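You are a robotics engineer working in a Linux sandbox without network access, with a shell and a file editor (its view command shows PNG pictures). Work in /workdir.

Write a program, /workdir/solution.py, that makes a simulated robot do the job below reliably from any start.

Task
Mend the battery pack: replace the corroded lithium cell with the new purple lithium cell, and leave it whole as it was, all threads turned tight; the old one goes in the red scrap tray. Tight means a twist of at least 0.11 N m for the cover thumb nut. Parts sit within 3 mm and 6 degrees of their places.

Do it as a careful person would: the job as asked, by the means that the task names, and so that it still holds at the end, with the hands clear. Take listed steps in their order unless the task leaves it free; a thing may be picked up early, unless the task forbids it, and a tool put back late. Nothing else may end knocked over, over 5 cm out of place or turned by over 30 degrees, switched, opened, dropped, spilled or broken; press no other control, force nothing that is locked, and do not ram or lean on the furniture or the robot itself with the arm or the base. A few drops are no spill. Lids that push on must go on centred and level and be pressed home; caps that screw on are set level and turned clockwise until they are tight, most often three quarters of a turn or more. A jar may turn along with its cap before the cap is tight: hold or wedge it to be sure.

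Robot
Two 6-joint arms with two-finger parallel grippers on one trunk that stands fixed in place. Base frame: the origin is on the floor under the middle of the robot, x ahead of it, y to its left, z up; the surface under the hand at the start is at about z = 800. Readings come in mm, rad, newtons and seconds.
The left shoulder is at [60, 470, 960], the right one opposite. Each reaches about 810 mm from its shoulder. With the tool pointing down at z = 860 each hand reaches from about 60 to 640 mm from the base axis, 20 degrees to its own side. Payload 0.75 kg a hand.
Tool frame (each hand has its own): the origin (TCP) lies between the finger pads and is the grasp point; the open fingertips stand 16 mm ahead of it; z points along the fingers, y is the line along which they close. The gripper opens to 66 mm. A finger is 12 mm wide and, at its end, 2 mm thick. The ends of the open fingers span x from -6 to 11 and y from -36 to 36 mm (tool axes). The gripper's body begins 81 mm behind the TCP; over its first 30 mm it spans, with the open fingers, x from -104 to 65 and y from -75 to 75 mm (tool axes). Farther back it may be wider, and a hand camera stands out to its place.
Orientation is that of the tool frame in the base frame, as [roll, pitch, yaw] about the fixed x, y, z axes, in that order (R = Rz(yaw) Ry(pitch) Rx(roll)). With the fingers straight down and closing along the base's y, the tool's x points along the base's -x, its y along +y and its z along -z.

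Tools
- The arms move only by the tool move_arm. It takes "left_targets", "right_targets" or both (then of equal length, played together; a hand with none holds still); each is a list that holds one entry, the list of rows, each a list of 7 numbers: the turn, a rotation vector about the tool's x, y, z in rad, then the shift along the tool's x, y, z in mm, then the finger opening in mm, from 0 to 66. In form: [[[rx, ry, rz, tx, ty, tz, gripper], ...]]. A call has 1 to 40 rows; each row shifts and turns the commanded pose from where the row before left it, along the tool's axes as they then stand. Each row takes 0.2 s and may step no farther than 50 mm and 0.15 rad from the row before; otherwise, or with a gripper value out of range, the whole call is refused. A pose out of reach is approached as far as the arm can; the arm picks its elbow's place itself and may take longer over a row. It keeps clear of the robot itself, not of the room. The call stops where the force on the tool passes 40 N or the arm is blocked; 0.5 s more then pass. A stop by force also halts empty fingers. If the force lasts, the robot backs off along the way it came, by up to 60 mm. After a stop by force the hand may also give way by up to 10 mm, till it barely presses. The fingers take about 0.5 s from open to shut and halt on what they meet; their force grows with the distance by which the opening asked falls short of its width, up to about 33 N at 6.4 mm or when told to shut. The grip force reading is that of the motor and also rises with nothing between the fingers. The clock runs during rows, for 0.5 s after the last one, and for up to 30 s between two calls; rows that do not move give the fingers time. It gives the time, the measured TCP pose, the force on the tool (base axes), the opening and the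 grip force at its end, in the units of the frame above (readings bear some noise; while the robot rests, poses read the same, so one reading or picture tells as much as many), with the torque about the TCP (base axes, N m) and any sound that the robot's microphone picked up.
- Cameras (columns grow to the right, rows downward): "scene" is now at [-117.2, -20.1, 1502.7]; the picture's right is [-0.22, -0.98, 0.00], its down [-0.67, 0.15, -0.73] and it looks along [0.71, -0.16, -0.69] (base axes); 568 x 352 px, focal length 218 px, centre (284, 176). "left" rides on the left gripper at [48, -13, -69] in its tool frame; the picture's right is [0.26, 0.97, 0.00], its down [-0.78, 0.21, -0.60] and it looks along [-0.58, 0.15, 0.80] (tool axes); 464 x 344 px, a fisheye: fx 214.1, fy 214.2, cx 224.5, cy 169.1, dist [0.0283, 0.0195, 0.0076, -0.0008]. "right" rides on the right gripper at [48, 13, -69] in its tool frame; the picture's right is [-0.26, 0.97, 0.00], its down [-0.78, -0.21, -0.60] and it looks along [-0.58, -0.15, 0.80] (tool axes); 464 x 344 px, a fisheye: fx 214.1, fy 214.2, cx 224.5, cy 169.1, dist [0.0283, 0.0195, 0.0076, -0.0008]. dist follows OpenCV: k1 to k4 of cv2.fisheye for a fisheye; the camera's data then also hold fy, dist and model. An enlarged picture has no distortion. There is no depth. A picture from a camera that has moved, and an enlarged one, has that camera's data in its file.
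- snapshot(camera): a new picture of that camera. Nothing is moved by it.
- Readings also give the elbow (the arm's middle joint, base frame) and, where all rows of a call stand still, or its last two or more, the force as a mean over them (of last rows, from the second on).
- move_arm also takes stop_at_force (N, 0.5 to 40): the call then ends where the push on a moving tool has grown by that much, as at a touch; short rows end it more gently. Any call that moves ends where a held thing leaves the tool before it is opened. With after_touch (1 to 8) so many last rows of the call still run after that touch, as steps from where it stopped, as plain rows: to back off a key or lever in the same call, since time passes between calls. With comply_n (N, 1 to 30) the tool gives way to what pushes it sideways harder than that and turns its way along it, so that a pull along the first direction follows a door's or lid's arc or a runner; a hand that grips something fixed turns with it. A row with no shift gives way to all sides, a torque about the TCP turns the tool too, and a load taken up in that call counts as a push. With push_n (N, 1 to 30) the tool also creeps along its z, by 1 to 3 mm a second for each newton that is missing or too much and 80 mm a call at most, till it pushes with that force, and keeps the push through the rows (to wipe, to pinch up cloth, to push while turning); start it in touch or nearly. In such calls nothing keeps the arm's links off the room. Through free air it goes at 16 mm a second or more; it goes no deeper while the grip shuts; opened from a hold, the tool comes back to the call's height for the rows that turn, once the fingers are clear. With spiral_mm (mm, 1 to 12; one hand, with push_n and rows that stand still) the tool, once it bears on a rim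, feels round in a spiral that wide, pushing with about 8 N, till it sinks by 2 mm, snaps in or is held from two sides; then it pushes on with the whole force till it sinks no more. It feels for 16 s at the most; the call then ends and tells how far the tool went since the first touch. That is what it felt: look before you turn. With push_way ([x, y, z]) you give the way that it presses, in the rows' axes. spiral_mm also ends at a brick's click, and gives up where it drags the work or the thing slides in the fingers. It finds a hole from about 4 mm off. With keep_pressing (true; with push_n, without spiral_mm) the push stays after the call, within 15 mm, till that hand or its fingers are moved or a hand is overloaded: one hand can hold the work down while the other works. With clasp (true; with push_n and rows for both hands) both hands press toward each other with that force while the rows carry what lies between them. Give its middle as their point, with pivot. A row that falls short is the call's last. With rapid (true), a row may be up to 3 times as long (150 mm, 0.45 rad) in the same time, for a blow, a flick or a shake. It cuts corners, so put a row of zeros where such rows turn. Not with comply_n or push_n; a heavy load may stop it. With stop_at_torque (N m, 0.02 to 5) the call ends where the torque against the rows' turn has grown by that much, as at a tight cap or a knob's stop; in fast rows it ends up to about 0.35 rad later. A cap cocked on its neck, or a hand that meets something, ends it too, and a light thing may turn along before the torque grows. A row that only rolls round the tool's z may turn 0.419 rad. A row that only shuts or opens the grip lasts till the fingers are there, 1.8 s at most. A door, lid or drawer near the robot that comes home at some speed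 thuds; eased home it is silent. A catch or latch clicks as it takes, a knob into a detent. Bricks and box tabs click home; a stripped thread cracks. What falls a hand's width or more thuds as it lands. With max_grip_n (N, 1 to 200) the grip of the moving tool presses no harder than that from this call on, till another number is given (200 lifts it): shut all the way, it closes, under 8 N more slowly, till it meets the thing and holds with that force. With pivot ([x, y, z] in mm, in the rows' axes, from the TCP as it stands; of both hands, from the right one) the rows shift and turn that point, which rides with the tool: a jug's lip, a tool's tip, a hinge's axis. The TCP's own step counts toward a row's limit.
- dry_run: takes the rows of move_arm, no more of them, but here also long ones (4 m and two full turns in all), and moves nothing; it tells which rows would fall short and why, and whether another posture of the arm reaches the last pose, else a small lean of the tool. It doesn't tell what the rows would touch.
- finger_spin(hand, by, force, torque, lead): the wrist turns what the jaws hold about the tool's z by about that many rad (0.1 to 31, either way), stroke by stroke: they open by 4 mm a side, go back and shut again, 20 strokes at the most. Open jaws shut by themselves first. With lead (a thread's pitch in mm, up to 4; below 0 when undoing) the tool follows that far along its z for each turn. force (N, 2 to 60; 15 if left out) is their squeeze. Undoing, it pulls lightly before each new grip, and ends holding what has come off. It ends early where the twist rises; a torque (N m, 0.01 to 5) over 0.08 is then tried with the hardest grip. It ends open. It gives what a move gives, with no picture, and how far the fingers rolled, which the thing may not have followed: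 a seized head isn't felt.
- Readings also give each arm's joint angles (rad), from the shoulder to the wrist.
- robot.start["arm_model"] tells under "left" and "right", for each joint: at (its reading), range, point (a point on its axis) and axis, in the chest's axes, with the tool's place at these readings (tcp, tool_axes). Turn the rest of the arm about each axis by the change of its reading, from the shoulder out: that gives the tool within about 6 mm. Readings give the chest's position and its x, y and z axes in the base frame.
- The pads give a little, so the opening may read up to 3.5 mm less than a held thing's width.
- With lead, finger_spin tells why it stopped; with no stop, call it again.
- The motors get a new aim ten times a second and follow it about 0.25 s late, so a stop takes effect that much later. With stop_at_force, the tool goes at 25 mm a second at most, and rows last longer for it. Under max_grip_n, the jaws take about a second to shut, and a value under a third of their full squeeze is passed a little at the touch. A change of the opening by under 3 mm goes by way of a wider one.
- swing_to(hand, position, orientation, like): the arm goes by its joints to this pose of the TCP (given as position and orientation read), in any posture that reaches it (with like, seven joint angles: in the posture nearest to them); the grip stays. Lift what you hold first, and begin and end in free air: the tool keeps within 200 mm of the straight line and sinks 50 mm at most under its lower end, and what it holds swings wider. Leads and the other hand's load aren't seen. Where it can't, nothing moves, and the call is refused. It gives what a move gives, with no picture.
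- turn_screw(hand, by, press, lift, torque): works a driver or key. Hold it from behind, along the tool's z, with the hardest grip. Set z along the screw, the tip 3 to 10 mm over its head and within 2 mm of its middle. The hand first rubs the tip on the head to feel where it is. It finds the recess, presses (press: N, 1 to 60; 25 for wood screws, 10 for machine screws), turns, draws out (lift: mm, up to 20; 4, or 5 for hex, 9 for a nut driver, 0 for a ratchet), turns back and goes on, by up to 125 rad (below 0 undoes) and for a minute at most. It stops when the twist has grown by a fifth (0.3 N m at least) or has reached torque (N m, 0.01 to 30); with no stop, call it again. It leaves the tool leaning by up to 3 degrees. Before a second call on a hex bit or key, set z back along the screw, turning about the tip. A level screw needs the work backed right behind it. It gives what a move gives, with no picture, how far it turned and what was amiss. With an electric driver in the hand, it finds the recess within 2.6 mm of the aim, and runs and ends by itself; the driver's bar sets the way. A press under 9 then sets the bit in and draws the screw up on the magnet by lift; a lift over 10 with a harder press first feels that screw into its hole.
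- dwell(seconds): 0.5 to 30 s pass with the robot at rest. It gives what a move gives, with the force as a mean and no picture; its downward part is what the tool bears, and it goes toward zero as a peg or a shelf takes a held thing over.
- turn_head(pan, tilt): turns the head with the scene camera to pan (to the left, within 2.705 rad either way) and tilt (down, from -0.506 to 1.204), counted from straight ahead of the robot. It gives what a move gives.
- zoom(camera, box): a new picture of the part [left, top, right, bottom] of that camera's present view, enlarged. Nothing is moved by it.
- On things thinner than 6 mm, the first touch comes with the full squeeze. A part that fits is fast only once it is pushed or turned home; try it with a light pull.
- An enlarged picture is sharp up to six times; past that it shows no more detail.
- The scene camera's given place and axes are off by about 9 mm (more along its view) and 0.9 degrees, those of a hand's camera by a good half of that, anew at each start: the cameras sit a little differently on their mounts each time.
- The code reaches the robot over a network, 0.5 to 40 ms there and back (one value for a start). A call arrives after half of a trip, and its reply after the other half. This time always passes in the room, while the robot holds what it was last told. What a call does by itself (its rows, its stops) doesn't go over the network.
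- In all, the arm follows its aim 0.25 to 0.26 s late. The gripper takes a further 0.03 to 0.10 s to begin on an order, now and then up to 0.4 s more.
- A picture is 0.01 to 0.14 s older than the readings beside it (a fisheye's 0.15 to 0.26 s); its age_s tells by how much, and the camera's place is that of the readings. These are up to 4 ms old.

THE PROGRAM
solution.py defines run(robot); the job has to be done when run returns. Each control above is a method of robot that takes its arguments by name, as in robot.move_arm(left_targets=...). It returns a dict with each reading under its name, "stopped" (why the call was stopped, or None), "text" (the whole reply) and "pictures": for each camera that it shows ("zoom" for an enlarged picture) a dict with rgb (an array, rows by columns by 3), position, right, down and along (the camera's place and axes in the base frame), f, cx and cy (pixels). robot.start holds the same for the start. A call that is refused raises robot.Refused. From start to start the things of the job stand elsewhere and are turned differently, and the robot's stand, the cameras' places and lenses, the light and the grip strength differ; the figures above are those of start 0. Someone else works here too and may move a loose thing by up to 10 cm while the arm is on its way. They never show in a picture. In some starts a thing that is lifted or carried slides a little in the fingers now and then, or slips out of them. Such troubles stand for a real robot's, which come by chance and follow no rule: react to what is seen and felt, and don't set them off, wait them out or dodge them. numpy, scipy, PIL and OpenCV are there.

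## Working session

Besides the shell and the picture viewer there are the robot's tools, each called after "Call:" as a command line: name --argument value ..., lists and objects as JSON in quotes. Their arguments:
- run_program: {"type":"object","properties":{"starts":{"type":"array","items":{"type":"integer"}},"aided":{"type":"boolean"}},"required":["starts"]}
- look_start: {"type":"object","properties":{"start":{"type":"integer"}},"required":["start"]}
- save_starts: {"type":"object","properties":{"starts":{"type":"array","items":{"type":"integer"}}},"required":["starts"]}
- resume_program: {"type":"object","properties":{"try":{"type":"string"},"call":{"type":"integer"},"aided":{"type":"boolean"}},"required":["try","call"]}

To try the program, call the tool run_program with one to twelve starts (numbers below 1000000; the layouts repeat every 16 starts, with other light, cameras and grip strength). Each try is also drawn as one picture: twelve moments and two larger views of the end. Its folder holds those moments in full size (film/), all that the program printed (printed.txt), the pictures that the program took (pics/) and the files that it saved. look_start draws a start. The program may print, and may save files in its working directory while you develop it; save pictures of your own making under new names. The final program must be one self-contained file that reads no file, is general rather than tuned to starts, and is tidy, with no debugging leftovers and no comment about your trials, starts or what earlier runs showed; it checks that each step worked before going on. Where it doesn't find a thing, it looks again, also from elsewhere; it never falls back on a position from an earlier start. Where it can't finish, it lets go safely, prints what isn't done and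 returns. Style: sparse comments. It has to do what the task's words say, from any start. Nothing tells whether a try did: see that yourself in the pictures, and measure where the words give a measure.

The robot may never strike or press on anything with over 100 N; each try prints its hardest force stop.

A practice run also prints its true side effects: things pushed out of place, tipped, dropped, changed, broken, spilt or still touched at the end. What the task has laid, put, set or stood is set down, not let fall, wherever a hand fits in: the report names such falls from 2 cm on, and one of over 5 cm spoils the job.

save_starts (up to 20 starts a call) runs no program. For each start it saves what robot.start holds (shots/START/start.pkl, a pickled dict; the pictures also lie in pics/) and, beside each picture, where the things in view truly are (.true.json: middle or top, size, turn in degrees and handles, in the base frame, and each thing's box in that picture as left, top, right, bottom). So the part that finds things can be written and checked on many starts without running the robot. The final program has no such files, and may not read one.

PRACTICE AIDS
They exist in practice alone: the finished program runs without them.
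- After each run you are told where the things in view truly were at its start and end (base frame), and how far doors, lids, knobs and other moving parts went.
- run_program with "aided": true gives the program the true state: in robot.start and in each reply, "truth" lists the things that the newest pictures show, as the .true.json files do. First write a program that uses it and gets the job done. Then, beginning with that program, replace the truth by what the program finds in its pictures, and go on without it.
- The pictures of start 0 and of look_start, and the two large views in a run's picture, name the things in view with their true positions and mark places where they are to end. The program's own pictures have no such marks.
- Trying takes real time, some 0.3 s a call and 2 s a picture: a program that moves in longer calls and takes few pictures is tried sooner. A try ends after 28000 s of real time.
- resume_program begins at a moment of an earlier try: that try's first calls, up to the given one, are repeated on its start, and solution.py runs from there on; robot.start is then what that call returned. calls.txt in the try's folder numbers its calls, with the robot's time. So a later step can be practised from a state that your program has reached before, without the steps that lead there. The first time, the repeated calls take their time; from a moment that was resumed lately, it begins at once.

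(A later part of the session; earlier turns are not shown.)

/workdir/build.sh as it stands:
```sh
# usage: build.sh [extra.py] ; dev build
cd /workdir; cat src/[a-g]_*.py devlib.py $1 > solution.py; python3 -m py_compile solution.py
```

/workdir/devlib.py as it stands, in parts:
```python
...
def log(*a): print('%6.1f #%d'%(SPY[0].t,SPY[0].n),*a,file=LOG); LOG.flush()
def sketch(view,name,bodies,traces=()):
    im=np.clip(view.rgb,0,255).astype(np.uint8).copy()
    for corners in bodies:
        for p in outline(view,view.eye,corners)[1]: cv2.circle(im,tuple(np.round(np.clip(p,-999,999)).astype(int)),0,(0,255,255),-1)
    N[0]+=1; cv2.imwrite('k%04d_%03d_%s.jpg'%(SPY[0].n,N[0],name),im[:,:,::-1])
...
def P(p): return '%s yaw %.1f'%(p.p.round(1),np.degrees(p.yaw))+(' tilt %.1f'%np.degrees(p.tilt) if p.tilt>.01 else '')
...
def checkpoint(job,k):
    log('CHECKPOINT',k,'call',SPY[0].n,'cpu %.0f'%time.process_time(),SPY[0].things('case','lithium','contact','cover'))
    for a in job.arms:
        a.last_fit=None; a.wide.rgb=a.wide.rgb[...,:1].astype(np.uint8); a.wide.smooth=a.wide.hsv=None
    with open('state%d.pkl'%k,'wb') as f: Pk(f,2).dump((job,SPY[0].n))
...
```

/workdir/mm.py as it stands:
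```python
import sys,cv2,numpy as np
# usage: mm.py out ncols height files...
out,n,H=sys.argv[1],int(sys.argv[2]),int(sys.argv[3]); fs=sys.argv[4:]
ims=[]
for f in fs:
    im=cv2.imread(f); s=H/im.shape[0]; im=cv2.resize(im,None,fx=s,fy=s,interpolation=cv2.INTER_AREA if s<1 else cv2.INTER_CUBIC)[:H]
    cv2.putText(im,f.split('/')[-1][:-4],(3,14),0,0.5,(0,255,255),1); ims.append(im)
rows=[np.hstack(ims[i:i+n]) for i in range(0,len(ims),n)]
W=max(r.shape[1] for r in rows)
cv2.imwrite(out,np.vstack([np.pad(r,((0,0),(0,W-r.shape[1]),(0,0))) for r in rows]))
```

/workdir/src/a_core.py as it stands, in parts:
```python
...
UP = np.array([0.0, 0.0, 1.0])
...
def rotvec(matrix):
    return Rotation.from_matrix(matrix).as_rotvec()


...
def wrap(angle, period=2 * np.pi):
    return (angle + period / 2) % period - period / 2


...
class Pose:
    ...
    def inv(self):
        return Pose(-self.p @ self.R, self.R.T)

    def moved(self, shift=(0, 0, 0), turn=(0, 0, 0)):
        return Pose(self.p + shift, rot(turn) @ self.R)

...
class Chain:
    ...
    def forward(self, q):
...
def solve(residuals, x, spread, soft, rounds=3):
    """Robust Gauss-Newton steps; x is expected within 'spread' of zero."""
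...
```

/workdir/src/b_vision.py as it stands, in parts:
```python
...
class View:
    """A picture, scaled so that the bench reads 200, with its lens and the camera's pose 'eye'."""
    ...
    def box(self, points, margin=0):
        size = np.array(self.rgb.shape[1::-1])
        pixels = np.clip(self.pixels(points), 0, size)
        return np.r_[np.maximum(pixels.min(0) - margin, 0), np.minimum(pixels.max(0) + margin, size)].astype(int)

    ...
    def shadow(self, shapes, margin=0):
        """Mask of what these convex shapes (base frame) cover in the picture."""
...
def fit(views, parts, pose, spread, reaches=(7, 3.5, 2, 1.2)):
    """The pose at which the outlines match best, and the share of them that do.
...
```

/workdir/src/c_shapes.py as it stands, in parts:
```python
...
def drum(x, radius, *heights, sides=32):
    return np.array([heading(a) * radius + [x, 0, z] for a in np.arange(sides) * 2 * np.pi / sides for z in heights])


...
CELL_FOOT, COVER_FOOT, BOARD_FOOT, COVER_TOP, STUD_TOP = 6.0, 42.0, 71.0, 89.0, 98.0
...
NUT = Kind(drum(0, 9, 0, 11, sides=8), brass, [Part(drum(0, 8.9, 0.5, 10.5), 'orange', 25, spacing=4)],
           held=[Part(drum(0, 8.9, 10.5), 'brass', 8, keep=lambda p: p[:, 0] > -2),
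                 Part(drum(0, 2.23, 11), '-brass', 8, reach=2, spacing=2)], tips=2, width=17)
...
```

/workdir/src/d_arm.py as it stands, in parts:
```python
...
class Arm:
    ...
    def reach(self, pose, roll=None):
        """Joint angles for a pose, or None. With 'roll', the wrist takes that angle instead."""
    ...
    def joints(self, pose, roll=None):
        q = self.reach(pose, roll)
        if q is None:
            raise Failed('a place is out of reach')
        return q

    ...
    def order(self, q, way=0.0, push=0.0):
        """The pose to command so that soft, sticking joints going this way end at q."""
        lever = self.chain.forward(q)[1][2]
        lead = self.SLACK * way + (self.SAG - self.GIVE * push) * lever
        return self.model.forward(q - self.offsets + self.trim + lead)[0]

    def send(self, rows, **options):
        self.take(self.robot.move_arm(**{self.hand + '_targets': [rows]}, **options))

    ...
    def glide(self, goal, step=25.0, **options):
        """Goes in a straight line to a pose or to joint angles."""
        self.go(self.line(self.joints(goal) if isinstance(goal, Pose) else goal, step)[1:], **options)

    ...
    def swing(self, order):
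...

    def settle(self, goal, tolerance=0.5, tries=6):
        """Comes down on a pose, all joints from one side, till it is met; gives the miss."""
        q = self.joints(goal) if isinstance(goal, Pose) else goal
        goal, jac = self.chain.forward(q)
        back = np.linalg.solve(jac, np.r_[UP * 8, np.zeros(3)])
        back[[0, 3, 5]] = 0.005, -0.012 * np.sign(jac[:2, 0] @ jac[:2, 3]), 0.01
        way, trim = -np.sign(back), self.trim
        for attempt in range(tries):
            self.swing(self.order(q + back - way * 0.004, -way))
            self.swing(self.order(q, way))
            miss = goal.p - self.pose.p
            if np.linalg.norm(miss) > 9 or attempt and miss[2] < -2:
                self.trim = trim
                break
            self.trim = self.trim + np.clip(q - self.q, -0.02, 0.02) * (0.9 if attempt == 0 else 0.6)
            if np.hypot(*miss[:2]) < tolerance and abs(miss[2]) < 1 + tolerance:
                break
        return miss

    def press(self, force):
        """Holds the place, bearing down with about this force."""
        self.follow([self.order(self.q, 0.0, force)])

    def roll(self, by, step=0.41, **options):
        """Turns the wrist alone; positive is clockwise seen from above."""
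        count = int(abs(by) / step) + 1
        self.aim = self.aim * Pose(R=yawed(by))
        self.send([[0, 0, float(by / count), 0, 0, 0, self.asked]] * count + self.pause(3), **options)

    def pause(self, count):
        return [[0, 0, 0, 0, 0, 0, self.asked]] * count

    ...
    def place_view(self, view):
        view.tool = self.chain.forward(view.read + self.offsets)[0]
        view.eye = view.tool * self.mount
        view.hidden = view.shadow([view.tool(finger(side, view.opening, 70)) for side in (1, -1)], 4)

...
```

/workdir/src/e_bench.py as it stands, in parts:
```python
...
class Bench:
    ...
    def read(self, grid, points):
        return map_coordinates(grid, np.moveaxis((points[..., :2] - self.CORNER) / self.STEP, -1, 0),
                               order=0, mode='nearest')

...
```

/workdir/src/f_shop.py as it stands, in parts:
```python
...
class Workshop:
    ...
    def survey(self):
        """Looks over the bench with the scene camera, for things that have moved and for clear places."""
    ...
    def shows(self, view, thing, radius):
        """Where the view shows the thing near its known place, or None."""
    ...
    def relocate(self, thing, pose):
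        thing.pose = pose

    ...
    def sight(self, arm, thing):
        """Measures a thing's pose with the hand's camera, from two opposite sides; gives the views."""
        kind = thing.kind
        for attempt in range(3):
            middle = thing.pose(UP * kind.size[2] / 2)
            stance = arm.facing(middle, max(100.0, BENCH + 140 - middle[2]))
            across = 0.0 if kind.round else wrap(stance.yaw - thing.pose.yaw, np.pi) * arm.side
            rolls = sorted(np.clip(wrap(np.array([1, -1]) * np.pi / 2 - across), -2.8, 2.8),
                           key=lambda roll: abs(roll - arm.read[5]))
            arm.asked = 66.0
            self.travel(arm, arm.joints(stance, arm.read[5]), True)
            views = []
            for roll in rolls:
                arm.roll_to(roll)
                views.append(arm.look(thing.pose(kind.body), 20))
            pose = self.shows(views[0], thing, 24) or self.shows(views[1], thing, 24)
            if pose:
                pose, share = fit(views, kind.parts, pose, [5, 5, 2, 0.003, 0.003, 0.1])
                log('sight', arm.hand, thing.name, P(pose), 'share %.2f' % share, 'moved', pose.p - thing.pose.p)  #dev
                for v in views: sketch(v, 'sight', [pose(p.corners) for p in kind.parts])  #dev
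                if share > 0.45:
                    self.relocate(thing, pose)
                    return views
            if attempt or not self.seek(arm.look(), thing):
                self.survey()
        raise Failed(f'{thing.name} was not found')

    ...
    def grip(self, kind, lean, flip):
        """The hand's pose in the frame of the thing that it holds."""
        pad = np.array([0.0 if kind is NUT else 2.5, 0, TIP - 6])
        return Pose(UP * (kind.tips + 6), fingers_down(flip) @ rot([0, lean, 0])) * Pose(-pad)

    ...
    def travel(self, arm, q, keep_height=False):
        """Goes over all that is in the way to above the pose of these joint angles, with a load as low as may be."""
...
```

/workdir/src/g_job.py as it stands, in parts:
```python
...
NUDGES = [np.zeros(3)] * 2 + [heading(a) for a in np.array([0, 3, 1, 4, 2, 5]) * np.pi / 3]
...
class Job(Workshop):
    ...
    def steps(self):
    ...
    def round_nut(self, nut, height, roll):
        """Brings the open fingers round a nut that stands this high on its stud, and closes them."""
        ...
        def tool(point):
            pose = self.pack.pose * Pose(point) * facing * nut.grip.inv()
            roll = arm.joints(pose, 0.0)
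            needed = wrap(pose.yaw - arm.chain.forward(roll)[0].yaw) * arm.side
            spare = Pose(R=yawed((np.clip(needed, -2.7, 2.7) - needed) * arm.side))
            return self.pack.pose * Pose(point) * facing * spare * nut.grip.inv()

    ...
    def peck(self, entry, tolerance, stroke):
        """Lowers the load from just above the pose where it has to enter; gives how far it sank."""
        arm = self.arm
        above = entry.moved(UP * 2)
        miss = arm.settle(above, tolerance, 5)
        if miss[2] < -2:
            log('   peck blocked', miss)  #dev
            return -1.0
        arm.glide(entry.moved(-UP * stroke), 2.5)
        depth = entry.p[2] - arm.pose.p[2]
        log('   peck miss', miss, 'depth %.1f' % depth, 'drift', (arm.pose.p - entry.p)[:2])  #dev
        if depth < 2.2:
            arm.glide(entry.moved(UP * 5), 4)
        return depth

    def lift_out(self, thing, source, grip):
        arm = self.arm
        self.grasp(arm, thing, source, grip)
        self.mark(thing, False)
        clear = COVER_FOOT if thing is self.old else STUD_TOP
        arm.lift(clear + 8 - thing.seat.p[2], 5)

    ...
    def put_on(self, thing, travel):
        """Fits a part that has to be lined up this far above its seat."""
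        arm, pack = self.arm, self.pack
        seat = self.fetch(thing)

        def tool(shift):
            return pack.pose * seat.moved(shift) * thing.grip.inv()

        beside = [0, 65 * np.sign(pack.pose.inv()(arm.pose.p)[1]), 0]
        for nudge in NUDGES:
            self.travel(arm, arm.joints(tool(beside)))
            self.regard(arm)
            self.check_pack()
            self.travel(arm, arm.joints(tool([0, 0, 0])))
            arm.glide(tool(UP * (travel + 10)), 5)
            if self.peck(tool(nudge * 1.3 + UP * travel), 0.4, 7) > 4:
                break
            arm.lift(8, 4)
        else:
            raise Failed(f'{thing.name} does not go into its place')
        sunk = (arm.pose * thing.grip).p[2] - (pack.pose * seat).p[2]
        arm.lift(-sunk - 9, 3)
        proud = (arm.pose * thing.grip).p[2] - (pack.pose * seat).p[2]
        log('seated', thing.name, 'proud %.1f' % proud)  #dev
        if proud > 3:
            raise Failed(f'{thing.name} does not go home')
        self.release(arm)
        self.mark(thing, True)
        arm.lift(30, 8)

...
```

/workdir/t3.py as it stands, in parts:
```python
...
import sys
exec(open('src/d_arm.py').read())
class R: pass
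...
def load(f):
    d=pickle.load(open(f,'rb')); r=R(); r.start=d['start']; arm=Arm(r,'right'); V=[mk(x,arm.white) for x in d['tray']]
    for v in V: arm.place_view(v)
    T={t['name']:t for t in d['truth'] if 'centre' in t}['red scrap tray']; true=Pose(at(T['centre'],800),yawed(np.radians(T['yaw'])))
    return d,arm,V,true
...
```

```bash
cd /workdir; grep -v "shows\|survey" runs/022_start28/log.txt | cut -c1-200
```

```text
 510.6 #408 [297, 173, 930] 0 [-0.17 -0.1  -0.25] [ 0.67  0.99 -9.49] [ 0.01 -0.1   0.22]
 519.1 #418 [297, 173, 930] 1 [-0.06  0.06  0.08] [ 0.18 -0.03 -9.26] [-0.11 -0.11 -0.18]
 527.4 #428       [-0.56  0.51 -4.16] [-0.45  0.51 -5.63] [-0.01 -0.42 -8.46]
 527.4 #428 [297, 173, 930] 2 [0.04 0.14 0.49] [-0.01 -0.42 -8.46] [-0.27 -0.24 -0.17]
 531.7 #432 [297, 173, 930] 0 [ 0.13 -0.25 -0.3 ] [ -0.04   0.26 -10.03] [0.13 0.03 0.33]
 535.4 #436 [297, 173, 930] 1 [-0.24 -0.29 -0.55] [  0.01  -0.38 -10.19] [-0.27 -0.12  0.18]
 545.8 #448       [ 0.73  0.23 -1.93] [ 1.73  0.57 -5.44] [ 1.86 -0.21 -6.34]
 545.8 #448 [297, 173, 930] 2 [0.13 0.24 0.4 ] [ 1.86 -0.21 -6.34] [-0.17 -0.11  0.03]
 553.4 #455 [390, 280, 900] 0 [0.14 0.01 0.02] [-0.14  0.5  -9.05] [-0.2  -0.18 -0.21]
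 557.1 #459 [390, 280, 900] 1 [-0.17 -0.25 -0.01] [ 0.04  0.52 -8.87] [-0.08 -0.04  0.36]
 562.5 #465       [ 0.13  0.12 -3.37] [ 0.32  0.37 -5.29] [-0.65 -0.23 -8.81]
 562.5 #465 [390, 280, 900] 2 [-0.04  0.2   0.32] [-0.65 -0.23 -8.81] [0.06 0.25 0.  ]
 566.7 #469 [390, 280, 900] 0 [ 0.06  0.05 -0.7 ] [  1.06   0.06 -10.78] [ 0.1  -0.15  0.01]
 576.8 #481 [390, 280, 900] 1 [-0.26 -0.39 -0.46] [ -0.35   0.08 -10.21] [0.07 0.14 0.01]
 585.5 #491       [ 0.83 -0.37 -4.95] [ 0.65 -0.14 -5.86] [ 0.17  0.04 -9.67]
 585.5 #491 [390, 280, 900] 2 [ 0.17  0.02 -0.58] [ 0.17  0.04 -9.67] [-0.07 -0.28 -0.15]
 599.2 #505 [400, 70, 900] 0 [0.23 0.   0.23] [  1.13   0.74 -11.42] [ 0.08 -0.08 -0.06]
 603.0 #509 [400, 70, 900] 1 [-0.07  0.3   0.34] [-0.38  0.65 -8.3 ] [-0.04  0.03  0.05]
 613.1 #521       [-0.5   0.2  -3.08] [ 0.41 -0.69 -4.89] [ 0.22 -0.49 -7.67]
 613.1 #521 [400, 70, 900] 2 [ 0.03 -0.22  0.06] [ 0.22 -0.49 -7.67] [ 0.01  0.03 -0.14]
 617.3 #525 [400, 70, 900] 0 [ 0.13  0.29 -0.36] [ 0.33 -0.37 -9.48] [-0.05  0.03 -0.13]
 622.6 #531 [400, 70, 900] 1 [-0.07 -0.1   0.04] [-0.18  0.34 -8.99] [-0.15  0.02  0.17]
 628.0 #537       [ 0.41 -0.08 -4.  ] [ 0.42 -0.07 -6.4 ] [ 0.72 -0.46 -6.61]
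 628.0 #537 [400, 70, 900] 2 [ 0.13 -0.11 -0.05] [ 0.72 -0.46 -6.61] [-0.15 -0.21 -0.14]
 629.3 #538 END []
```

```bash
cd /workdir; cat > ed.py <<'EOF'
def sub(f,a,b):
    f='/workdir/src/'+f if '/' not in f else f
    s=open(f).read(); assert s.count(a)==1,(f,a,s.count(a)); open(f,'w').write(s.replace(a,b))
def between(f,a,b,new):
    f='/workdir/src/'+f
    s=open(f).read(); assert s.count(a)==1,(a,s.count(a)); i=s.index(a); j=s.index(b,i); open(f,'w').write(s[:i]+new+s[j:])
EOF
python3 - <<'EOF'
import sys; sys.path.insert(0,'/workdir')
from ed import *
between('d_arm.py','    def settle(self','            miss = goal.p - self.pose.p','''    def run_up(self, q):
        """The change of the joints from which they come down on q, each from one side."""
        jac = self.chain.forward(q)[1]
        back = np.linalg.solve(jac, np.r_[UP * 8, np.zeros(3)])
        back[[0, 3, 5]] = 0.005, -0.012 * np.sign(jac[:2, 0] @ jac[:2, 3]), 0.01
        return back

    def sink(self, q):
        self.swing(self.order(q, -np.sign(self.run_up(q))))

    def settle(self, goal, tolerance=0.5, tries=6):
        """Comes down on a pose till it is met; gives the miss."""
        q = self.joints(goal) if isinstance(goal, Pose) else goal
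        goal, back, trim = self.chain.forward(q)[0], self.run_up(q), self.trim
        for attempt in range(tries):
            self.swing(self.order(q + back + np.sign(back) * 0.004, np.sign(back)))
            self.sink(q)
''')
sub('g_job.py',"        arm.glide(entry.moved(-UP * stroke), 2.5)\n","""        if arm.load.kind is not NUT: self.diagnose()  #dev
        arm.sink(arm.joints(entry.moved(-UP * stroke)))
""")
sub('g_job.py',"    def lift_out(self","""    def diagnose(self):  #dev
        arm, pack = self.arm, self.pack  #dev
        t = arm.load  #dev
        view = View(self.robot.snapshot(camera=arm.hand)['pictures'][arm.hand], arm.white)  #dev
        import time; time.sleep(0.3)  #dev
        arm.wide.eye = arm.pose * arm.mount  #dev
        view = View(self.robot.zoom(camera=arm.hand, box=arm.wide.box(pack.pose(pack.kind.body), 10).tolist())['pictures']['zoom'], arm.white)  #dev
        view.read, view.opening = arm.read, arm.opening  #dev
        arm.place_view(view)  #dev
        held, s2 = fit([view], t.kind.held, view.tool * t.grip, [3, 1, 3, 0.02, 0.1, 0.02], (2, 1.2))  #dev
        view.hidden |= view.shadow([view.tool(t.grip(t.kind.body))], 3)  #dev
        pose, share = fit([view], pack.kind.parts, pack.pose, [3, 3, 0.05, 5e-4, 5e-4, 0.05])  #dev
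        log('      hover: pack %.2f' % share, (pack.pose.inv() * pose).p, 'held %.2f' % s2, pack.pose.inv()(held.p), pack.pose.inv()((view.tool * t.grip).p))  #dev
        sketch(view, 'hover', [pose(p.corners) for p in pack.kind.parts] + [pose(drum(0, 10, 42))] + [held(p.corners) for p in t.kind.held])  #dev

    def lift_out(self""")
between('f_shop.py',"            pose = self.shows(views[0], thing, 24) or","            if attempt or not","""            guesses = [thing.pose] + [self.shows(view, thing, 24) for view in views]
            fits = [fit(views, kind.parts, pose, [5, 5, 2, 0.003, 0.003, 0.1]) for pose in guesses if pose]
            pose, share = max(fits, key=lambda f: f[1])
            log('sight', arm.hand, thing.name, P(pose), 'share', np.array([f[1] for f in fits]), 'moved', pose.p - thing.pose.p)  #dev
            for v in views: sketch(v, 'sight', [pose(p.corners) for p in kind.parts])  #dev
            if share > 0.62:
                self.relocate(thing, pose)
                return views
""")
EOF
cat > /tmp/x.py <<'EOF'
RESUME=('020_start28',6)
def main(job,k):
    for i,(n,a) in list(enumerate(job.steps()))[6:9]:
        checkpoint(job,i); log('==',n); a()
    checkpoint(job,9)
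EOF
sh build.sh /tmp/x.py
```

```text
(no output)
```

Call:
resume_program --try "020_start28" --call 399

```text
start 28: the program ran to its end; ended at 653 s after 135 calls; force stops 0; side effects: none; picture: runs/023_start28/film.png
truly, at the start (base frame, mm): battery case middle [322.0, 161.0, 849.0], turned -95.0 degrees; purple lithium cell middle [413.0, 71.0, 832.0], turned 27.0 degrees; orange battery cover middle [322.0, 161.0, 865.0], turned -95.0 degrees; cover thumb nut middle [326.0, 208.0, 894.0], turned -95.0 degrees; cover thumb nut middle [318.0, 114.0, 894.0], turned -95.0 degrees; red scrap tray top [319.0, -94.0, 804.0], turned 25.0 degrees; red scrap tray middle [319.0, -94.0, 812.0], turned 25.0 degrees; parts scale tare button middle [524.0, 75.0, 819.0], slid to -0.0 (shut 0.0, open 2.0); steel parts dish middle [570.0, -100.0, 821.0], turned -90.0 degrees; purple spare board middle [495.0, 295.0, 804.0], turned -113.0 degrees; silver rechargeable cell middle [540.0, 330.0, 807.0], turned 169.0 degrees; circuit board with a cold joint middle [550.0, 470.0, 806.0], turned -84.0 degrees; wing nut middle [508.0, 535.0, 807.0], turned -50.0 degrees; blue rechargeable cell middle [570.0, 330.0, 807.0], turned 174.0 degrees; large washer middle [503.0, 575.0, 801.0], turned -10.0 degrees; parts scale middle [610.0, 130.0, 809.0], turned -90.0 degrees
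truly, at the end (base frame, mm): battery case middle [320.0, 174.0, 849.0], turned -85.0 degrees; blue contact board middle [321.0, 173.0, 878.0], turned -84.0 degrees; orange battery cover middle [321.0, 173.0, 865.0], turned -85.0 degrees; cover thumb nut middle [333.0, 316.0, 805.0], turned 137.0 degrees; cover thumb nut middle [288.0, 22.0, 805.0], turned 136.0 degrees; corroded lithium cell middle [319.0, -92.0, 836.0], turned -19.0 degrees; red scrap tray top [319.0, -93.0, 804.0], turned 25.0 degrees; purple spare board middle [495.0, 295.0, 804.0], turned -113.0 degrees; parts scale tare button middle [524.0, 75.0, 819.0], slid to -0.0 (shut 0.0, open 2.0); pliers middle [581.0, 229.0, 807.0], turned 2.0 degrees; red scrap tray middle [319.0, -93.0, 812.0], turned 25.0 degrees; silver rechargeable cell middle [540.0, 330.0, 807.0], turned 169.0 degrees; parts scale middle [610.0, 130.0, 809.0], turned -90.0 degrees; blue rechargeable cell middle [570.0, 330.0, 807.0], turned 174.0 degrees; green rechargeable cell middle [600.0, 330.0, 807.0], turned 180.0 degrees; steel parts dish middle [570.0, -100.0, 821.0], turned -90.0 degrees
truly, parts that move: parts scale tare button slides from 0 (shut) to 2 (open) mm: -0 at the start, -0 to -0 on the way, -0 at the end
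```

```bash
cd /workdir/runs/023_start28; grep -v "shows\|survey" log.txt | cut -c1-200;  python3 ../../mm.py /tmp/m.png 3 450 k*hover.jpg k*check.jpg
```

```text
 496.2 #399 CHECKPOINT 6 call 399 cpu 1 []
 496.2 #399 == putting in the new cell
 510.5 #409 sight left the pack [296.8 173.4 798.6] yaw 94.1 share [0.82 0.82 0.82] moved [-1.22  1.54 -0.04]
 518.2 #416 sight left the new cell [388.5  68.5 799.3] yaw 3.3 share [0.92 0.91 0.91] moved [ 1.12 -6.85 -0.71]
 526.0 #422 grasp the new cell miss [ 0.32 -0.07 -0.24] q [0.87 0.73 1.12 0.   1.29 0.14] lean 0.00
 533.5 #430 regard the new cell share 0.94 [-0.15  0.   -0.19] [-0.34  0.27 -0.45] grip [ 2.11  0.   60.17]
 534.3 #432 check pack 0.57 [ 0.44  1.08 -0.01] 0.0
 547.1 #445       hover: pack 1.00 [-0.4  -0.04  0.03] held 0.86 [ 1.67  0.   44.85] [ 0.32 -0.33 43.61]
 548.3 #446    peck miss [-0.3  -0.18  0.4 ] depth 6.8 drift [-0.21 -0.36]
 551.5 #447 seated the new cell proud -0.4
 554.5 #450 CHECKPOINT 7 call 450 cpu 2 []
 554.5 #450 == putting back the contact board
 567.3 #460 sight left the pack [297.  173.2 798.5] yaw 94.1 share [0.81 0.81 0.81] moved [-0.3  -1.23 -0.04]
 574.8 #467 sight left the contact board [392.4 282.9 798.9] yaw 120.3 share [0.98 0.6  0.69] moved [-0.34 -1.03 -1.06]
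 581.7 #471 grasp the contact board miss [-0.04 -0.18  0.3 ] q [ 0.51  0.39  1.89  0.    0.86 -0.53] lean 0.00
 587.6 #477 regard the contact board share 0.99 [ 0.32 -0.29  0.57] [-0.27 -0.44  0.08] grip [ 1.55  0.29 20.13]
 588.5 #479 check pack 0.58 [ 0.14  1.23 -0.01] 0.0
 593.8 #486       hover: pack 1.00 [-0.42  0.38 -0.  ] held 1.00 [  0.05   0.28 101.72] [  0.02   0.03 100.8 ]
 595.0 #487    peck miss [ 0.04  0.01 -0.8 ] depth 7.8 drift [-0.15 -0.41]
 597.5 #488 seated the contact board proud -0.2
 600.6 #491 CHECKPOINT 8 call 491 cpu 3 []
 600.6 #491 == putting back the cover
 613.1 #501 sight left the pack [296.8 173.  799. ] yaw 94.3 tilt 0.6 share [0.87 0.87 0.22] moved [-0.3  -1.45  0.45]
 622.0 #508 sight left the cover [312.8 419.3 799.7] yaw -150.3 share [0.7 0.7 0.7] moved [-0.01 -0.85 -0.28]
 628.7 #512 grasp the cover miss [-0.03 -0.01  1.1 ] q [0.2  0.03 2.37 0.   0.74 0.72] lean 0.00
 638.1 #519 regard the cover share 1.00 [-0.27  0.11  0.32] [ 0.21 -0.06 -0.24] grip [ 2.48 -0.11 36.56]
 638.9 #521 check pack 0.99 [-0.1   0.8   0.01] 0.0
 646.7 #529       hover: pack 0.00 [0. 0. 0.] held 1.00 [ 0.03 -0.05 55.98] [ 0.04 -0.16 55.99]
 647.9 #530    peck miss [-0.2   0.06  0.02] depth 7.2 drift [-0.01  0.13]
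 649.5 #531 seated the cover proud 0.4
 652.5 #534 CHECKPOINT 9 call 534 cpu 4 []
 652.5 #534 END []
```

View /tmp/m.png

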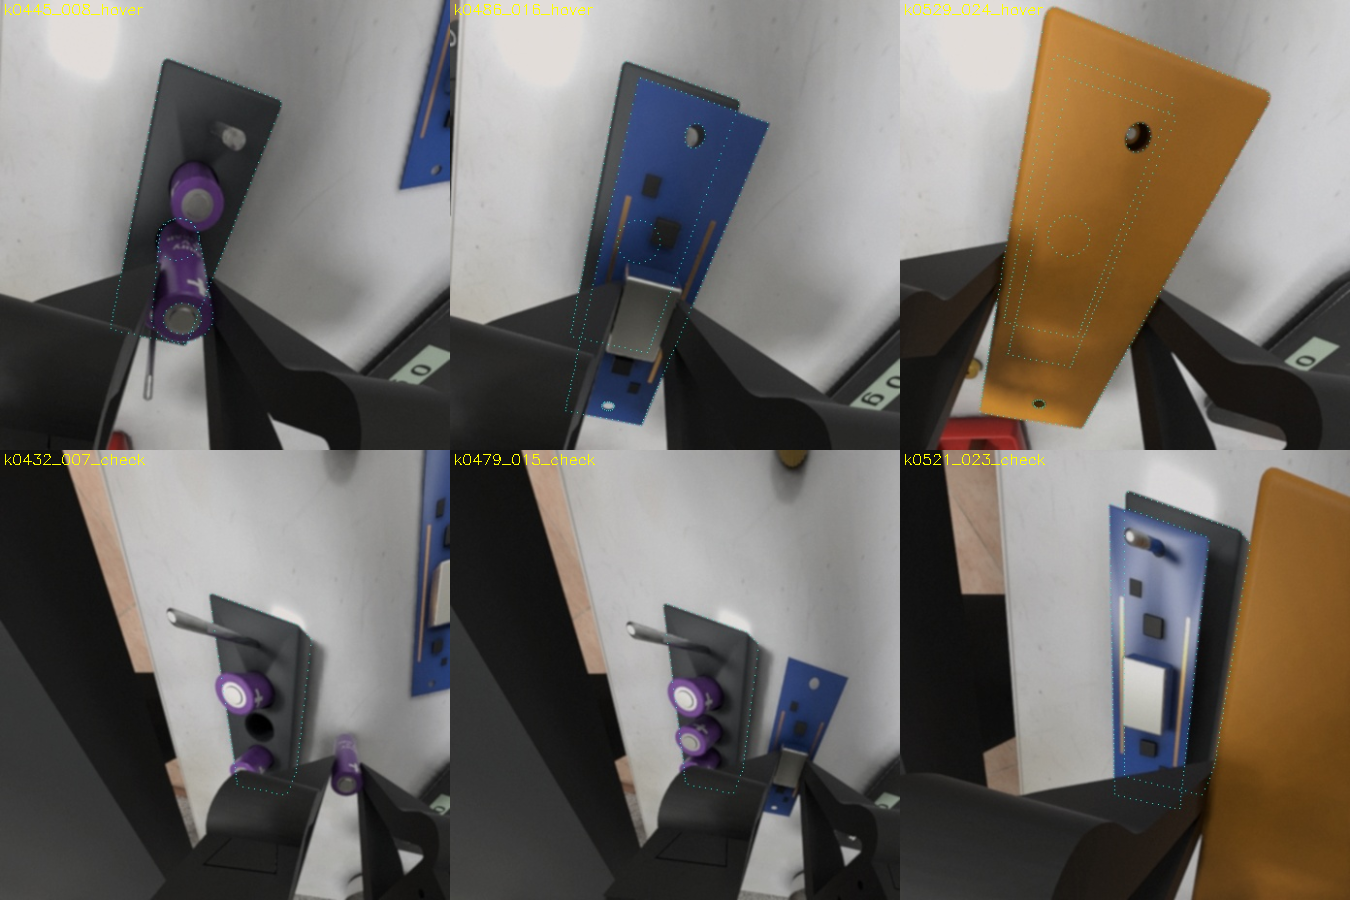

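```bash
cd /workdir; tail -2 runs/023_start28/calls.txt; python3 - <<'EOF'
import sys; sys.path.insert(0,'/workdir')
from ed import *
between('g_job.py','    def diagnose(self)','    def lift_out(','')
sub('g_job.py',"        if arm.load.kind is not NUT: self.diagnose()  #dev\n","")
sub('g_job.py',"""        beside = [0, 65 * np.sign(pack.pose.inv()(arm.pose.p)[1]), 0]
        for nudge in NUDGES:
            self.travel(arm, arm.joints(tool(beside)))
""","""        aside = (seat * thing.grip.inv()).R[:, 1] * arm.side * (thing.kind.size[1] / 2 + 28)
        for nudge in NUDGES:
            high = aside + UP * (STUD_TOP + 14 - seat.p[2])
            self.travel(arm, arm.joints(tool(high if arm.reach(tool(high)) is not None else high - 2 * aside)), True)
""")
EOF
cat > /tmp/x.py <<'EOF'
RESUME=('023_start28',9)
def main(job,k):
    for i,(n,a) in list(enumerate(job.steps()))[9:]:
        checkpoint(job,i); log('==',n); a()
EOF
sh build.sh /tmp/x.py
```

```text
533 651.2 s move_arm
534 652.5 s move_arm
```

Call:
resume_program --try "023_start28" --call 534

```text
start 28: the program ran to its end; ended at 1159 s after 431 calls; force stops 0; side effects: none; picture: runs/024_start28/film.png
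truly, at the start (base frame, mm): battery case middle [322.0, 161.0, 849.0], turned -95.0 degrees; purple lithium cell middle [413.0, 71.0, 832.0], turned 27.0 degrees; orange battery cover middle [322.0, 161.0, 865.0], turned -95.0 degrees; cover thumb nut middle [326.0, 208.0, 894.0], turned -95.0 degrees; cover thumb nut middle [318.0, 114.0, 894.0], turned -95.0 degrees; red scrap tray top [319.0, -94.0, 804.0], turned 25.0 degrees; red scrap tray middle [319.0, -94.0, 812.0], turned 25.0 degrees; parts scale tare button middle [524.0, 75.0, 819.0], slid to -0.0 (shut 0.0, open 2.0); steel parts dish middle [570.0, -100.0, 821.0], turned -90.0 degrees; purple spare board middle [495.0, 295.0, 804.0], turned -113.0 degrees; silver rechargeable cell middle [540.0, 330.0, 807.0], turned 169.0 degrees; circuit board with a cold joint middle [550.0, 470.0, 806.0], turned -84.0 degrees; wing nut middle [508.0, 535.0, 807.0], turned -50.0 degrees; blue rechargeable cell middle [570.0, 330.0, 807.0], turned 174.0 degrees; large washer middle [503.0, 575.0, 801.0], turned -10.0 degrees; parts scale middle [610.0, 130.0, 809.0], turned -90.0 degrees
truly, at the end (base frame, mm): battery case middle [319.0, 164.0, 849.0], turned -94.0 degrees; purple lithium cell middle [321.0, 188.0, 838.0], turned -95.0 degrees; purple lithium cell middle [319.0, 164.0, 838.0], turned -27.0 degrees; purple lithium cell middle [318.0, 140.0, 838.0], turned -94.0 degrees; blue contact board middle [319.0, 164.0, 878.0], turned -94.0 degrees; orange battery cover middle [320.0, 164.0, 865.0], turned -94.0 degrees; cover thumb nut middle [322.0, 211.0, 894.0], turned -72.0 degrees; cover thumb nut middle [316.0, 117.0, 894.0], turned -158.0 degrees; corroded lithium cell middle [319.0,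 -92.0, 836.0], turned -19.0 degrees; red scrap tray top [319.0, -93.0, 804.0], turned 25.0 degrees; purple spare board middle [495.0, 295.0, 804.0], turned -113.0 degrees; wing nut middle [508.0, 535.0, 807.0], turned -50.0 degrees; silver rechargeable cell middle [540.0, 330.0, 807.0], turned 169.0 degrees; circuit board with a cold joint middle [550.0, 470.0, 806.0], turned -84.0 degrees; blue rechargeable cell middle [570.0, 330.0, 807.0], turned 174.0 degrees; red scrap tray middle [319.0, -93.0, 812.0], turned 25.0 degrees
truly, parts that move: parts scale tare button slides from 0 (shut) to 2 (open) mm: -0 at the start, -0 to -0 on the way, -0 at the end
```

```bash
cd /workdir/runs/024_start28; grep -v "shows\|survey" log.txt | cut -c1-330;  python3 ../../mm.py /tmp/m.png 3 450 k*sleeve.jpg $(ls k*sight.jpg | sed -n 3,4p)
```

```text
 652.5 #534 CHECKPOINT 9 call 534 cpu 1 []
 652.5 #534 == tightening thumb nut 1
 665.2 #544 sight left the pack [297.  172.8 798.8] yaw 94.2 tilt 0.7 share [0.88 0.88 0.88] moved [ 0.31 -0.99 -0.18]
 672.9 #551 sight left thumb nut 1 [312.  315.6 800. ] yaw -15.9 share [0.67 0.75 0.67] moved [ 0.27 -1.11  0.05]
 680.2 #555 grasp thumb nut 1 miss [ 0.11 -0.19  0.58] q [ 0.54  0.18  2.25  0.    0.72 -0.13] lean 0.00
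 687.5 #562    watch share 1.00 [-0.06  0.04  0.03] -0.0
 690.5 #564 touch -0.07
 691.2 #566    watch share 1.00 [ 1.62 -0.2   0.01] 0.1
 691.2 #566 in hand 1.00 [-0.96  0.25 17.05]
 691.2 #566 stud 0.80 [ 1.05  0.61 -0.  ]
 694.9 #570    peck miss [-0.12  0.05 -0.78] depth 0.6 drift [ 0.76 -0.22]
 699.8 #576    peck miss [-0.01  0.07 -0.11] depth 0.9 drift [ 1.17 -0.32]
 706.3 #584    peck miss [ 0.02  0.14 -0.17] depth 1.2 drift [ 1.06 -0.03]
 709.6 #588    peck miss [-0.04 -0.2   0.05] depth 5.9 drift [0.12 0.12]
 712.7 #590    do [293.99 220.57 907.09] 15.8 [ 1.1 -2.5  8.5] 39.7:0.03
 720.3 #596    watch share 0.92 [-2.53 -1.06  0.09] -1.0
 721.9 #598    centre [0.17 0.22 0.11]
 728.3 #602    do [293.85 220.77 909.38] 15.8 [ 1.  -0.2  6.2] 34.0:0.00
 735.4 #608    watch share 0.91 [0.66 1.64 0.05] 0.4
 737.1 #610    centre [ 0.21 -0.39 -0.36]
 745.0 #614    do [293.34 221.33 909.41] 16.2 [ 1.4 -1.9  9.7] 28.3:0.04
 752.1 #620    watch share 0.98 [-0.22  0.27  0.06] 0.2
 753.8 #622    centre [-0.42  0.07  0.39]
 760.2 #626    do [294.07 221.59 907.95] 16.8 [ 2.2 -2.4  7.8] 22.7:0.02
 767.3 #632    watch share 0.98 [-0.26  0.61  0.06] -0.4
 769.0 #634    centre [-0.14 -0.08 -0.25]
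 775.7 #638    do [292.97 221.65 907.72] 16.5 [-0.2 -0.6  7.9] 17.0:0.08
 782.9 #644    watch share 0.99 [0.01 0.43 0.06] 0.2
 784.5 #646    centre [ 0.27  0.26 -0.14]
 790.9 #650    do [292.99 221.7  907.17] 15.5 [ 0.5 -1.2  8.3] 11.3:0.05
 798.0 #656    watch share 0.92 [-0.33 -0.57  0.05] -0.5
 801.3 #660    centre [ 0.17 -0.31  0.04]
 834.6 #686    do [293.6  221.53 906.06] 15.8 [ 0.  -0.9  5. ] 11.0:0.04 10.8:0.03 10.5:0.00 10.3:0.04 10.0:0.01 9.8:0.00 9.5:0.09 9.3:-0.04 9.0:-0.01 8.8:0.05 8.5:0.01 8.3:0.00 8.0:0.06 7.8:0.08 7.5:0.04 7.3:0.05 7.0:0.05 6.8:0.05 6.5:0.07 6.3:0.00 6.0:0.05 5.8:0.01 5.6:0.00
 841.8 #692    watch share 1.00 [0.14 0.76 0.05] 0.1
 888.6 #728    do [290.71 222.02 904.35] 15.8 [-1.4 -0.5  9.1] 5.3:-0.03 5.1:0.09 4.8:0.09 4.6:0.05 4.3:0.04 4.1:0.10 4.0:0.05 3.8:0.07 3.5:0.06 3.3:0.10 3.2:0.02 2.9:0.06 2.7:0.04 2.4:0.08 2.2:0.14 2.1:0.16 2.0:0.12 1.9:0.11 1.9:0.10 1.8:0.12 1.7:0.15 1.6:0.14 1.5:0.14 1.5:0.12 1.4:0.18 1.3:0.16 1.2:0.15 1.1:0.14 1.1:0.15 1.0:0
 890.3 #730 CHECKPOINT 10 call 730 cpu 3 []
 890.3 #730 == tightening thumb nut 2
 904.6 #740 sight left the pack [274.  178.3 798.9] yaw 67.5 share [0.05 0.87 0.05] moved [-22.07   3.54  -0.32]
 912.5 #747 sight left thumb nut 2 [262.4  21.9 798.7] yaw -76.2 share [0.69 0.67 0.67] moved [-1.48  1.79 -1.32]
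 921.2 #755 grasp thumb nut 2 miss [ 0.08  0.16 -0.43] q [1.13 0.68 1.36 0.   1.09 0.98] lean 0.00
 928.7 #762    watch share 1.00 [ 0.02 -0.36  0.  ] 0.1
 931.5 #764 touch -0.47
 932.2 #766    watch share 0.94 [ 2.91 -0.79  0.03] -0.1
 932.2 #766 in hand 1.00 [-1.85  0.24 17.95]
 932.2 #766 stud 0.53 [0.11 0.87 0.  ]
 935.9 #770    peck miss [-0.04 -0.07  1.  ] depth 1.5 drift [ 1.3 -1.9]
 939.2 #774    peck miss [-0.05  0.29 -0.04] depth 1.6 drift [ 0.19 -0.3 ]
 945.7 #782    peck miss [-0.05 -0.01 -0.41] depth 1.1 drift [ 1.02 -1.05]
 955.4 #794    peck miss [-0.64 -0.01  0.23] depth 1.2 drift [ 0.97 -0.88]
 958.6 #798    peck miss [0.16 0.22 0.4 ] depth 1.7 drift [ 0.82 -0.9 ]
 968.3 #810    peck miss [-0.03  0.33  0.61] depth 1.5 drift [ 0.59 -0.7 ]
 973.2 #816    peck miss [0.16 0.22 0.37] depth 5.7 drift [-1.08 -0.76]
 977.7 #818    do [256.12 132.78 907.79] 15.8 [ 1.3 -0.7 10.2] 36.8:0.09
 984.9 #824    watch share 0.99 [-5.89  0.48  0.03] 3.8
 989.7 #830    centre [-0.17  0.41  0.52]
 996.2 #834    do [255.28 133.72 908.67] 16.5 [-0.8 -0.2 11.4] 31.1:0.00
1003.6 #840    watch share 0.97 [ 0.38 -0.36  0.01] 0.1
1006.9 #844    centre [-0.35 -0.25  0.17]
1015.1 #848    do [255.25 133.55 908.44] 16.8 [-0.8  0.6  9.3] 25.4:0.04
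1022.5 #854    watch share 0.96 [-0.17 -0.06  0.02] -0.4
1024.2 #856    centre [-0.13 -0.25  0.05]
1030.6 #860    do [255.36 133.37 908.13] 15.8 [ 1.7 -2.3 12.9] 19.7:0.13
1037.7 #866    watch share 0.96 [ 0.31 -0.16  0.03] -0.2
1045.8 #876    centre [ 0.1  -0.15  0.39]
1052.2 #880    do [254.88 133.1  906.53] 15.8 [-1.3  1.6  9.9] 14.0:0.03
1059.4 #886    watch share 0.95 [-0.1  -0.42  0.02] -0.5
1061.0 #888    centre [ 0.17 -0.05 -0.14]
1067.8 #892    do [254.99 132.89 907.23] 16.5 [-0.5  1.2  8.3] 8.4:0.04
1075.2 #898    watch share 0.97 [ 0.17 -0.25  0.02] 0.1
1076.9 #900    centre [-0.21  0.28  0.11]
1111.6 #927    do [255.2  132.47 905.76] 15.8 [-0.9 -1.3  8.9] 8.1:0.02 7.9:0.00 7.6:0.02 7.4:0.00 7.1:0.00 6.9:0.01 6.6:-0.06 6.4:0.02 6.1:0.09 5.9:0.01 5.6:-0.01 5.4:0.06 5.1:0.07 4.9:0.04 4.6:0.04 4.4:0.00 4.1:0.08 3.9:0.02 3.6:0.13 3.5:0.16 3.5:0.13 3.4:0.01 3.1:0.17 3.1:0.24
1113.3 #929 CHECKPOINT 11 call 929 cpu 5 []
1113.3 #929 == putting the pack back in its place
1128.8 #939 sight left the pack [270.4 176.3 798.5] yaw 69.5 tilt 0.6 share [0.87 0.87 0.87] moved [-1.24 -0.09 -0.64]
1128.8 #939 move the pack [ 3.6  39.91]
1135.5 #946 sight left the pack [270.4 176.3 798.8] yaw 69.5 tilt 0.7 share [0.88 0.87 0.88] moved [ 0.03 -0.01  0.34]
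1142.0 #950 grasp the pack miss [0.05 0.42 0.36] q [ 0.93  0.23  1.93  0.01  0.99 -1.01] lean 0.01
1148.8 #957 regard the pack share 0.49 [-0.79 -0.49 -0.96] [ 0.7  -0.01  0.09] grip [ 2.31  0.49 74.49]
1148.8 #957 regard the pack share 1.00 [  1.2    0.15 -16.5 ] [ 0.18  0.59 -0.01] grip [ 4.33 -0.15 90.03]
1151.2 #959 put the pack [298.7 159.8 800. ] yaw 85.9 height -1.2
1158.8 #965 END []
```

View /tmp/m.png

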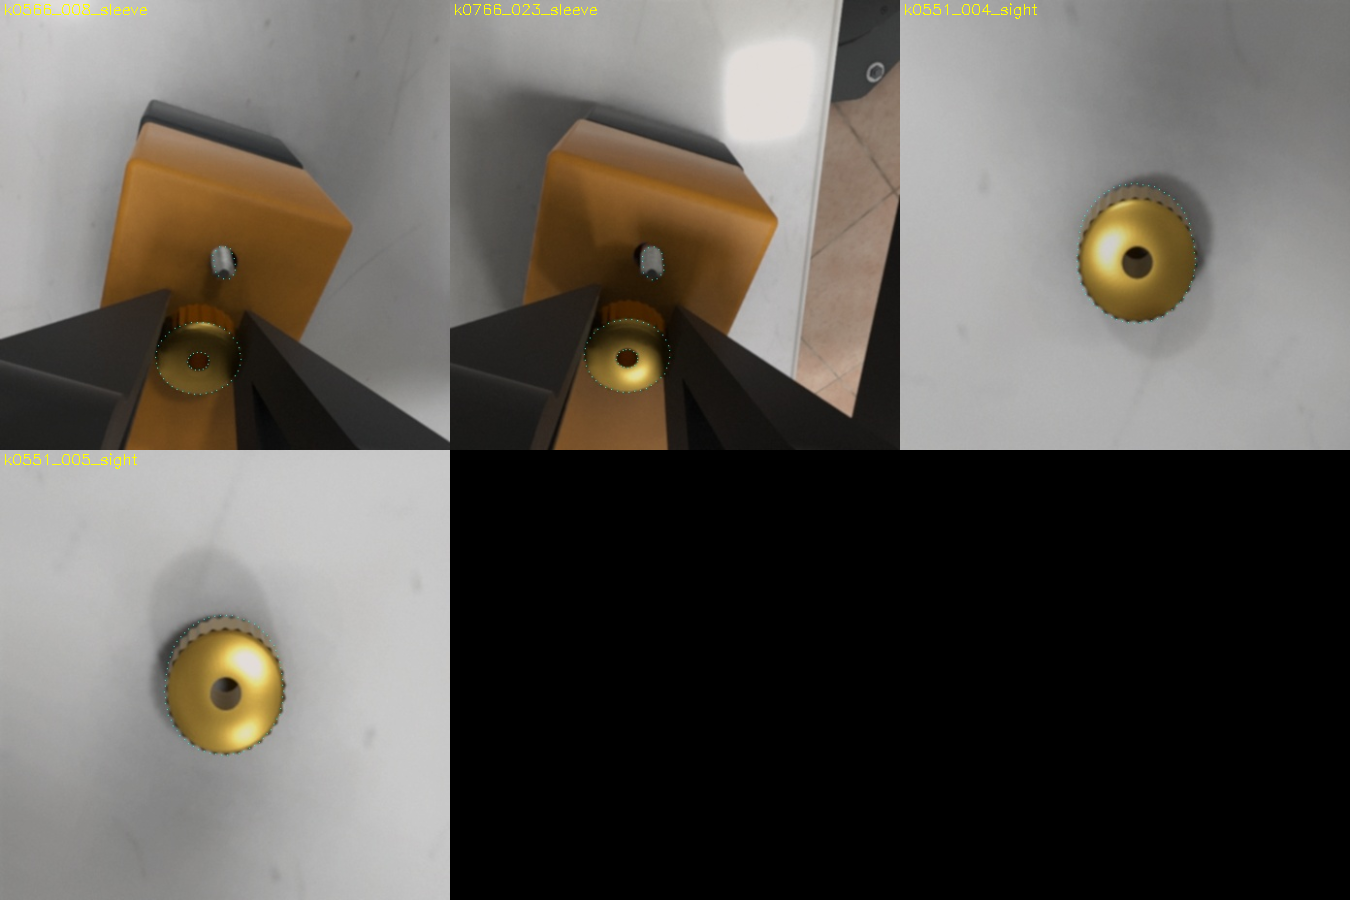

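```bash
cd /workdir; cat > /tmp/x.py <<'EOF'
RESUME=('020_start28',1)
def main(job,k):
    arm=job.arm; r=job.robot; nut=job.nuts[0]
    job.survey(); job.sight(arm,job.pack)
    job.round_nut(nut,0,0.8*arm.side)
    arm.press(20)
    def note(tag):
        T=[];F=[]
        for _ in range(4): arm.send(arm.pause(1)); T.append(arm.torque[2]); F.append(arm.force[2])
        r.zoom(camera='scene',box=job.frame)
        c=[t for t in r.truth if t['name']=='battery case'][0]
        n=sorted([t for t in r.truth if 'thumb' in t['name']],key=lambda t:-t['centre'][1])
        lag=rotvec(arm.reading.R.T@arm.aim.R)[2]
        log(tag,'roll %.3f lag %.3f T %.3f'%(arm.read[5],lag,np.mean(T)),np.array(T),'F %.1f z %.1f op %.1f'%(np.mean(F),arm.pose.p[2],arm.opening),'case',c['yaw'],'rel',[round(wrap(t['yaw']-c['yaw'],360)) for t in n])
    note('rest'); log([t for t in r.truth if 'thumb' in t['name']])
    for i in range(10): arm.roll(-0.1); note('undo')
    for i in range(26): arm.roll(0.1); note('do')
    for i in range(16): arm.roll(-0.15); note('undo')
EOF
sh build.sh /tmp/x.py
```

```text
(no output)
```

Call:
resume_program --try "020_start28" --call 36 --aided true

```text
start 28: the program ran to its end; ended at 290 s after 340 calls; force stops 0; side effects: pack cover is still touched; pack nut is still touched; picture: runs/025_start28/film.png
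truly, at the start (base frame, mm): battery case middle [322.0, 161.0, 849.0], turned -95.0 degrees; purple lithium cell middle [413.0, 71.0, 832.0], turned 27.0 degrees; orange battery cover middle [322.0, 161.0, 865.0], turned -95.0 degrees; cover thumb nut middle [326.0, 208.0, 894.0], turned -95.0 degrees; cover thumb nut middle [318.0, 114.0, 894.0], turned -95.0 degrees; red scrap tray top [319.0, -94.0, 804.0], turned 25.0 degrees; red scrap tray middle [319.0, -94.0, 812.0], turned 25.0 degrees; parts scale tare button middle [524.0, 75.0, 819.0], slid to -0.0 (shut 0.0, open 2.0); steel parts dish middle [570.0, -100.0, 821.0], turned -90.0 degrees; purple spare board middle [495.0, 295.0, 804.0], turned -113.0 degrees; silver rechargeable cell middle [540.0, 330.0, 807.0], turned 169.0 degrees; circuit board with a cold joint middle [550.0, 470.0, 806.0], turned -84.0 degrees; wing nut middle [508.0, 535.0, 807.0], turned -50.0 degrees; blue rechargeable cell middle [570.0, 330.0, 807.0], turned 174.0 degrees; large washer middle [503.0, 575.0, 801.0], turned -10.0 degrees; parts scale middle [610.0, 130.0, 809.0], turned -90.0 degrees
truly, at the end (base frame, mm): battery case middle [308.0, 167.0, 849.0], turned -114.0 degrees; purple lithium cell middle [413.0, 71.0, 832.0], turned 27.0 degrees; orange battery cover middle [308.0, 167.0, 865.0], turned -114.0 degrees; cover thumb nut middle [327.0, 210.0, 894.0], turned -70.0 degrees; cover thumb nut middle [289.0, 124.0, 894.0], turned -114.0 degrees; red scrap tray top [319.0, -94.0, 804.0], turned 25.0 degrees; purple spare board middle [495.0, 295.0, 804.0], turned -113.0 degrees; parts scale tare button middle [524.0, 75.0, 819.0], slid to -0.0 (shut 0.0, open 2.0); silver rechargeable cell middle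 [540.0, 330.0, 807.0], turned 169.0 degrees; pliers middle [581.0, 229.0, 807.0], turned 2.0 degrees; blue rechargeable cell middle [570.0, 330.0, 807.0], turned 174.0 degrees; parts scale middle [610.0, 130.0, 809.0], turned -90.0 degrees; green rechargeable cell middle [600.0, 330.0, 807.0], turned 180.0 degrees; red scrap tray middle [319.0, -94.0, 812.0], turned 25.0 degrees; flux pen middle [604.0, 387.0, 807.0], turned -97.0 degrees; circuit board with a cold joint middle [550.0, 470.0, 806.0], turned -84.0 degrees
truly, parts that move: parts scale tare button slides from 0 (shut) to 2 (open) mm: -0 at the start, -0 to -0 on the way, -0 at the end
```

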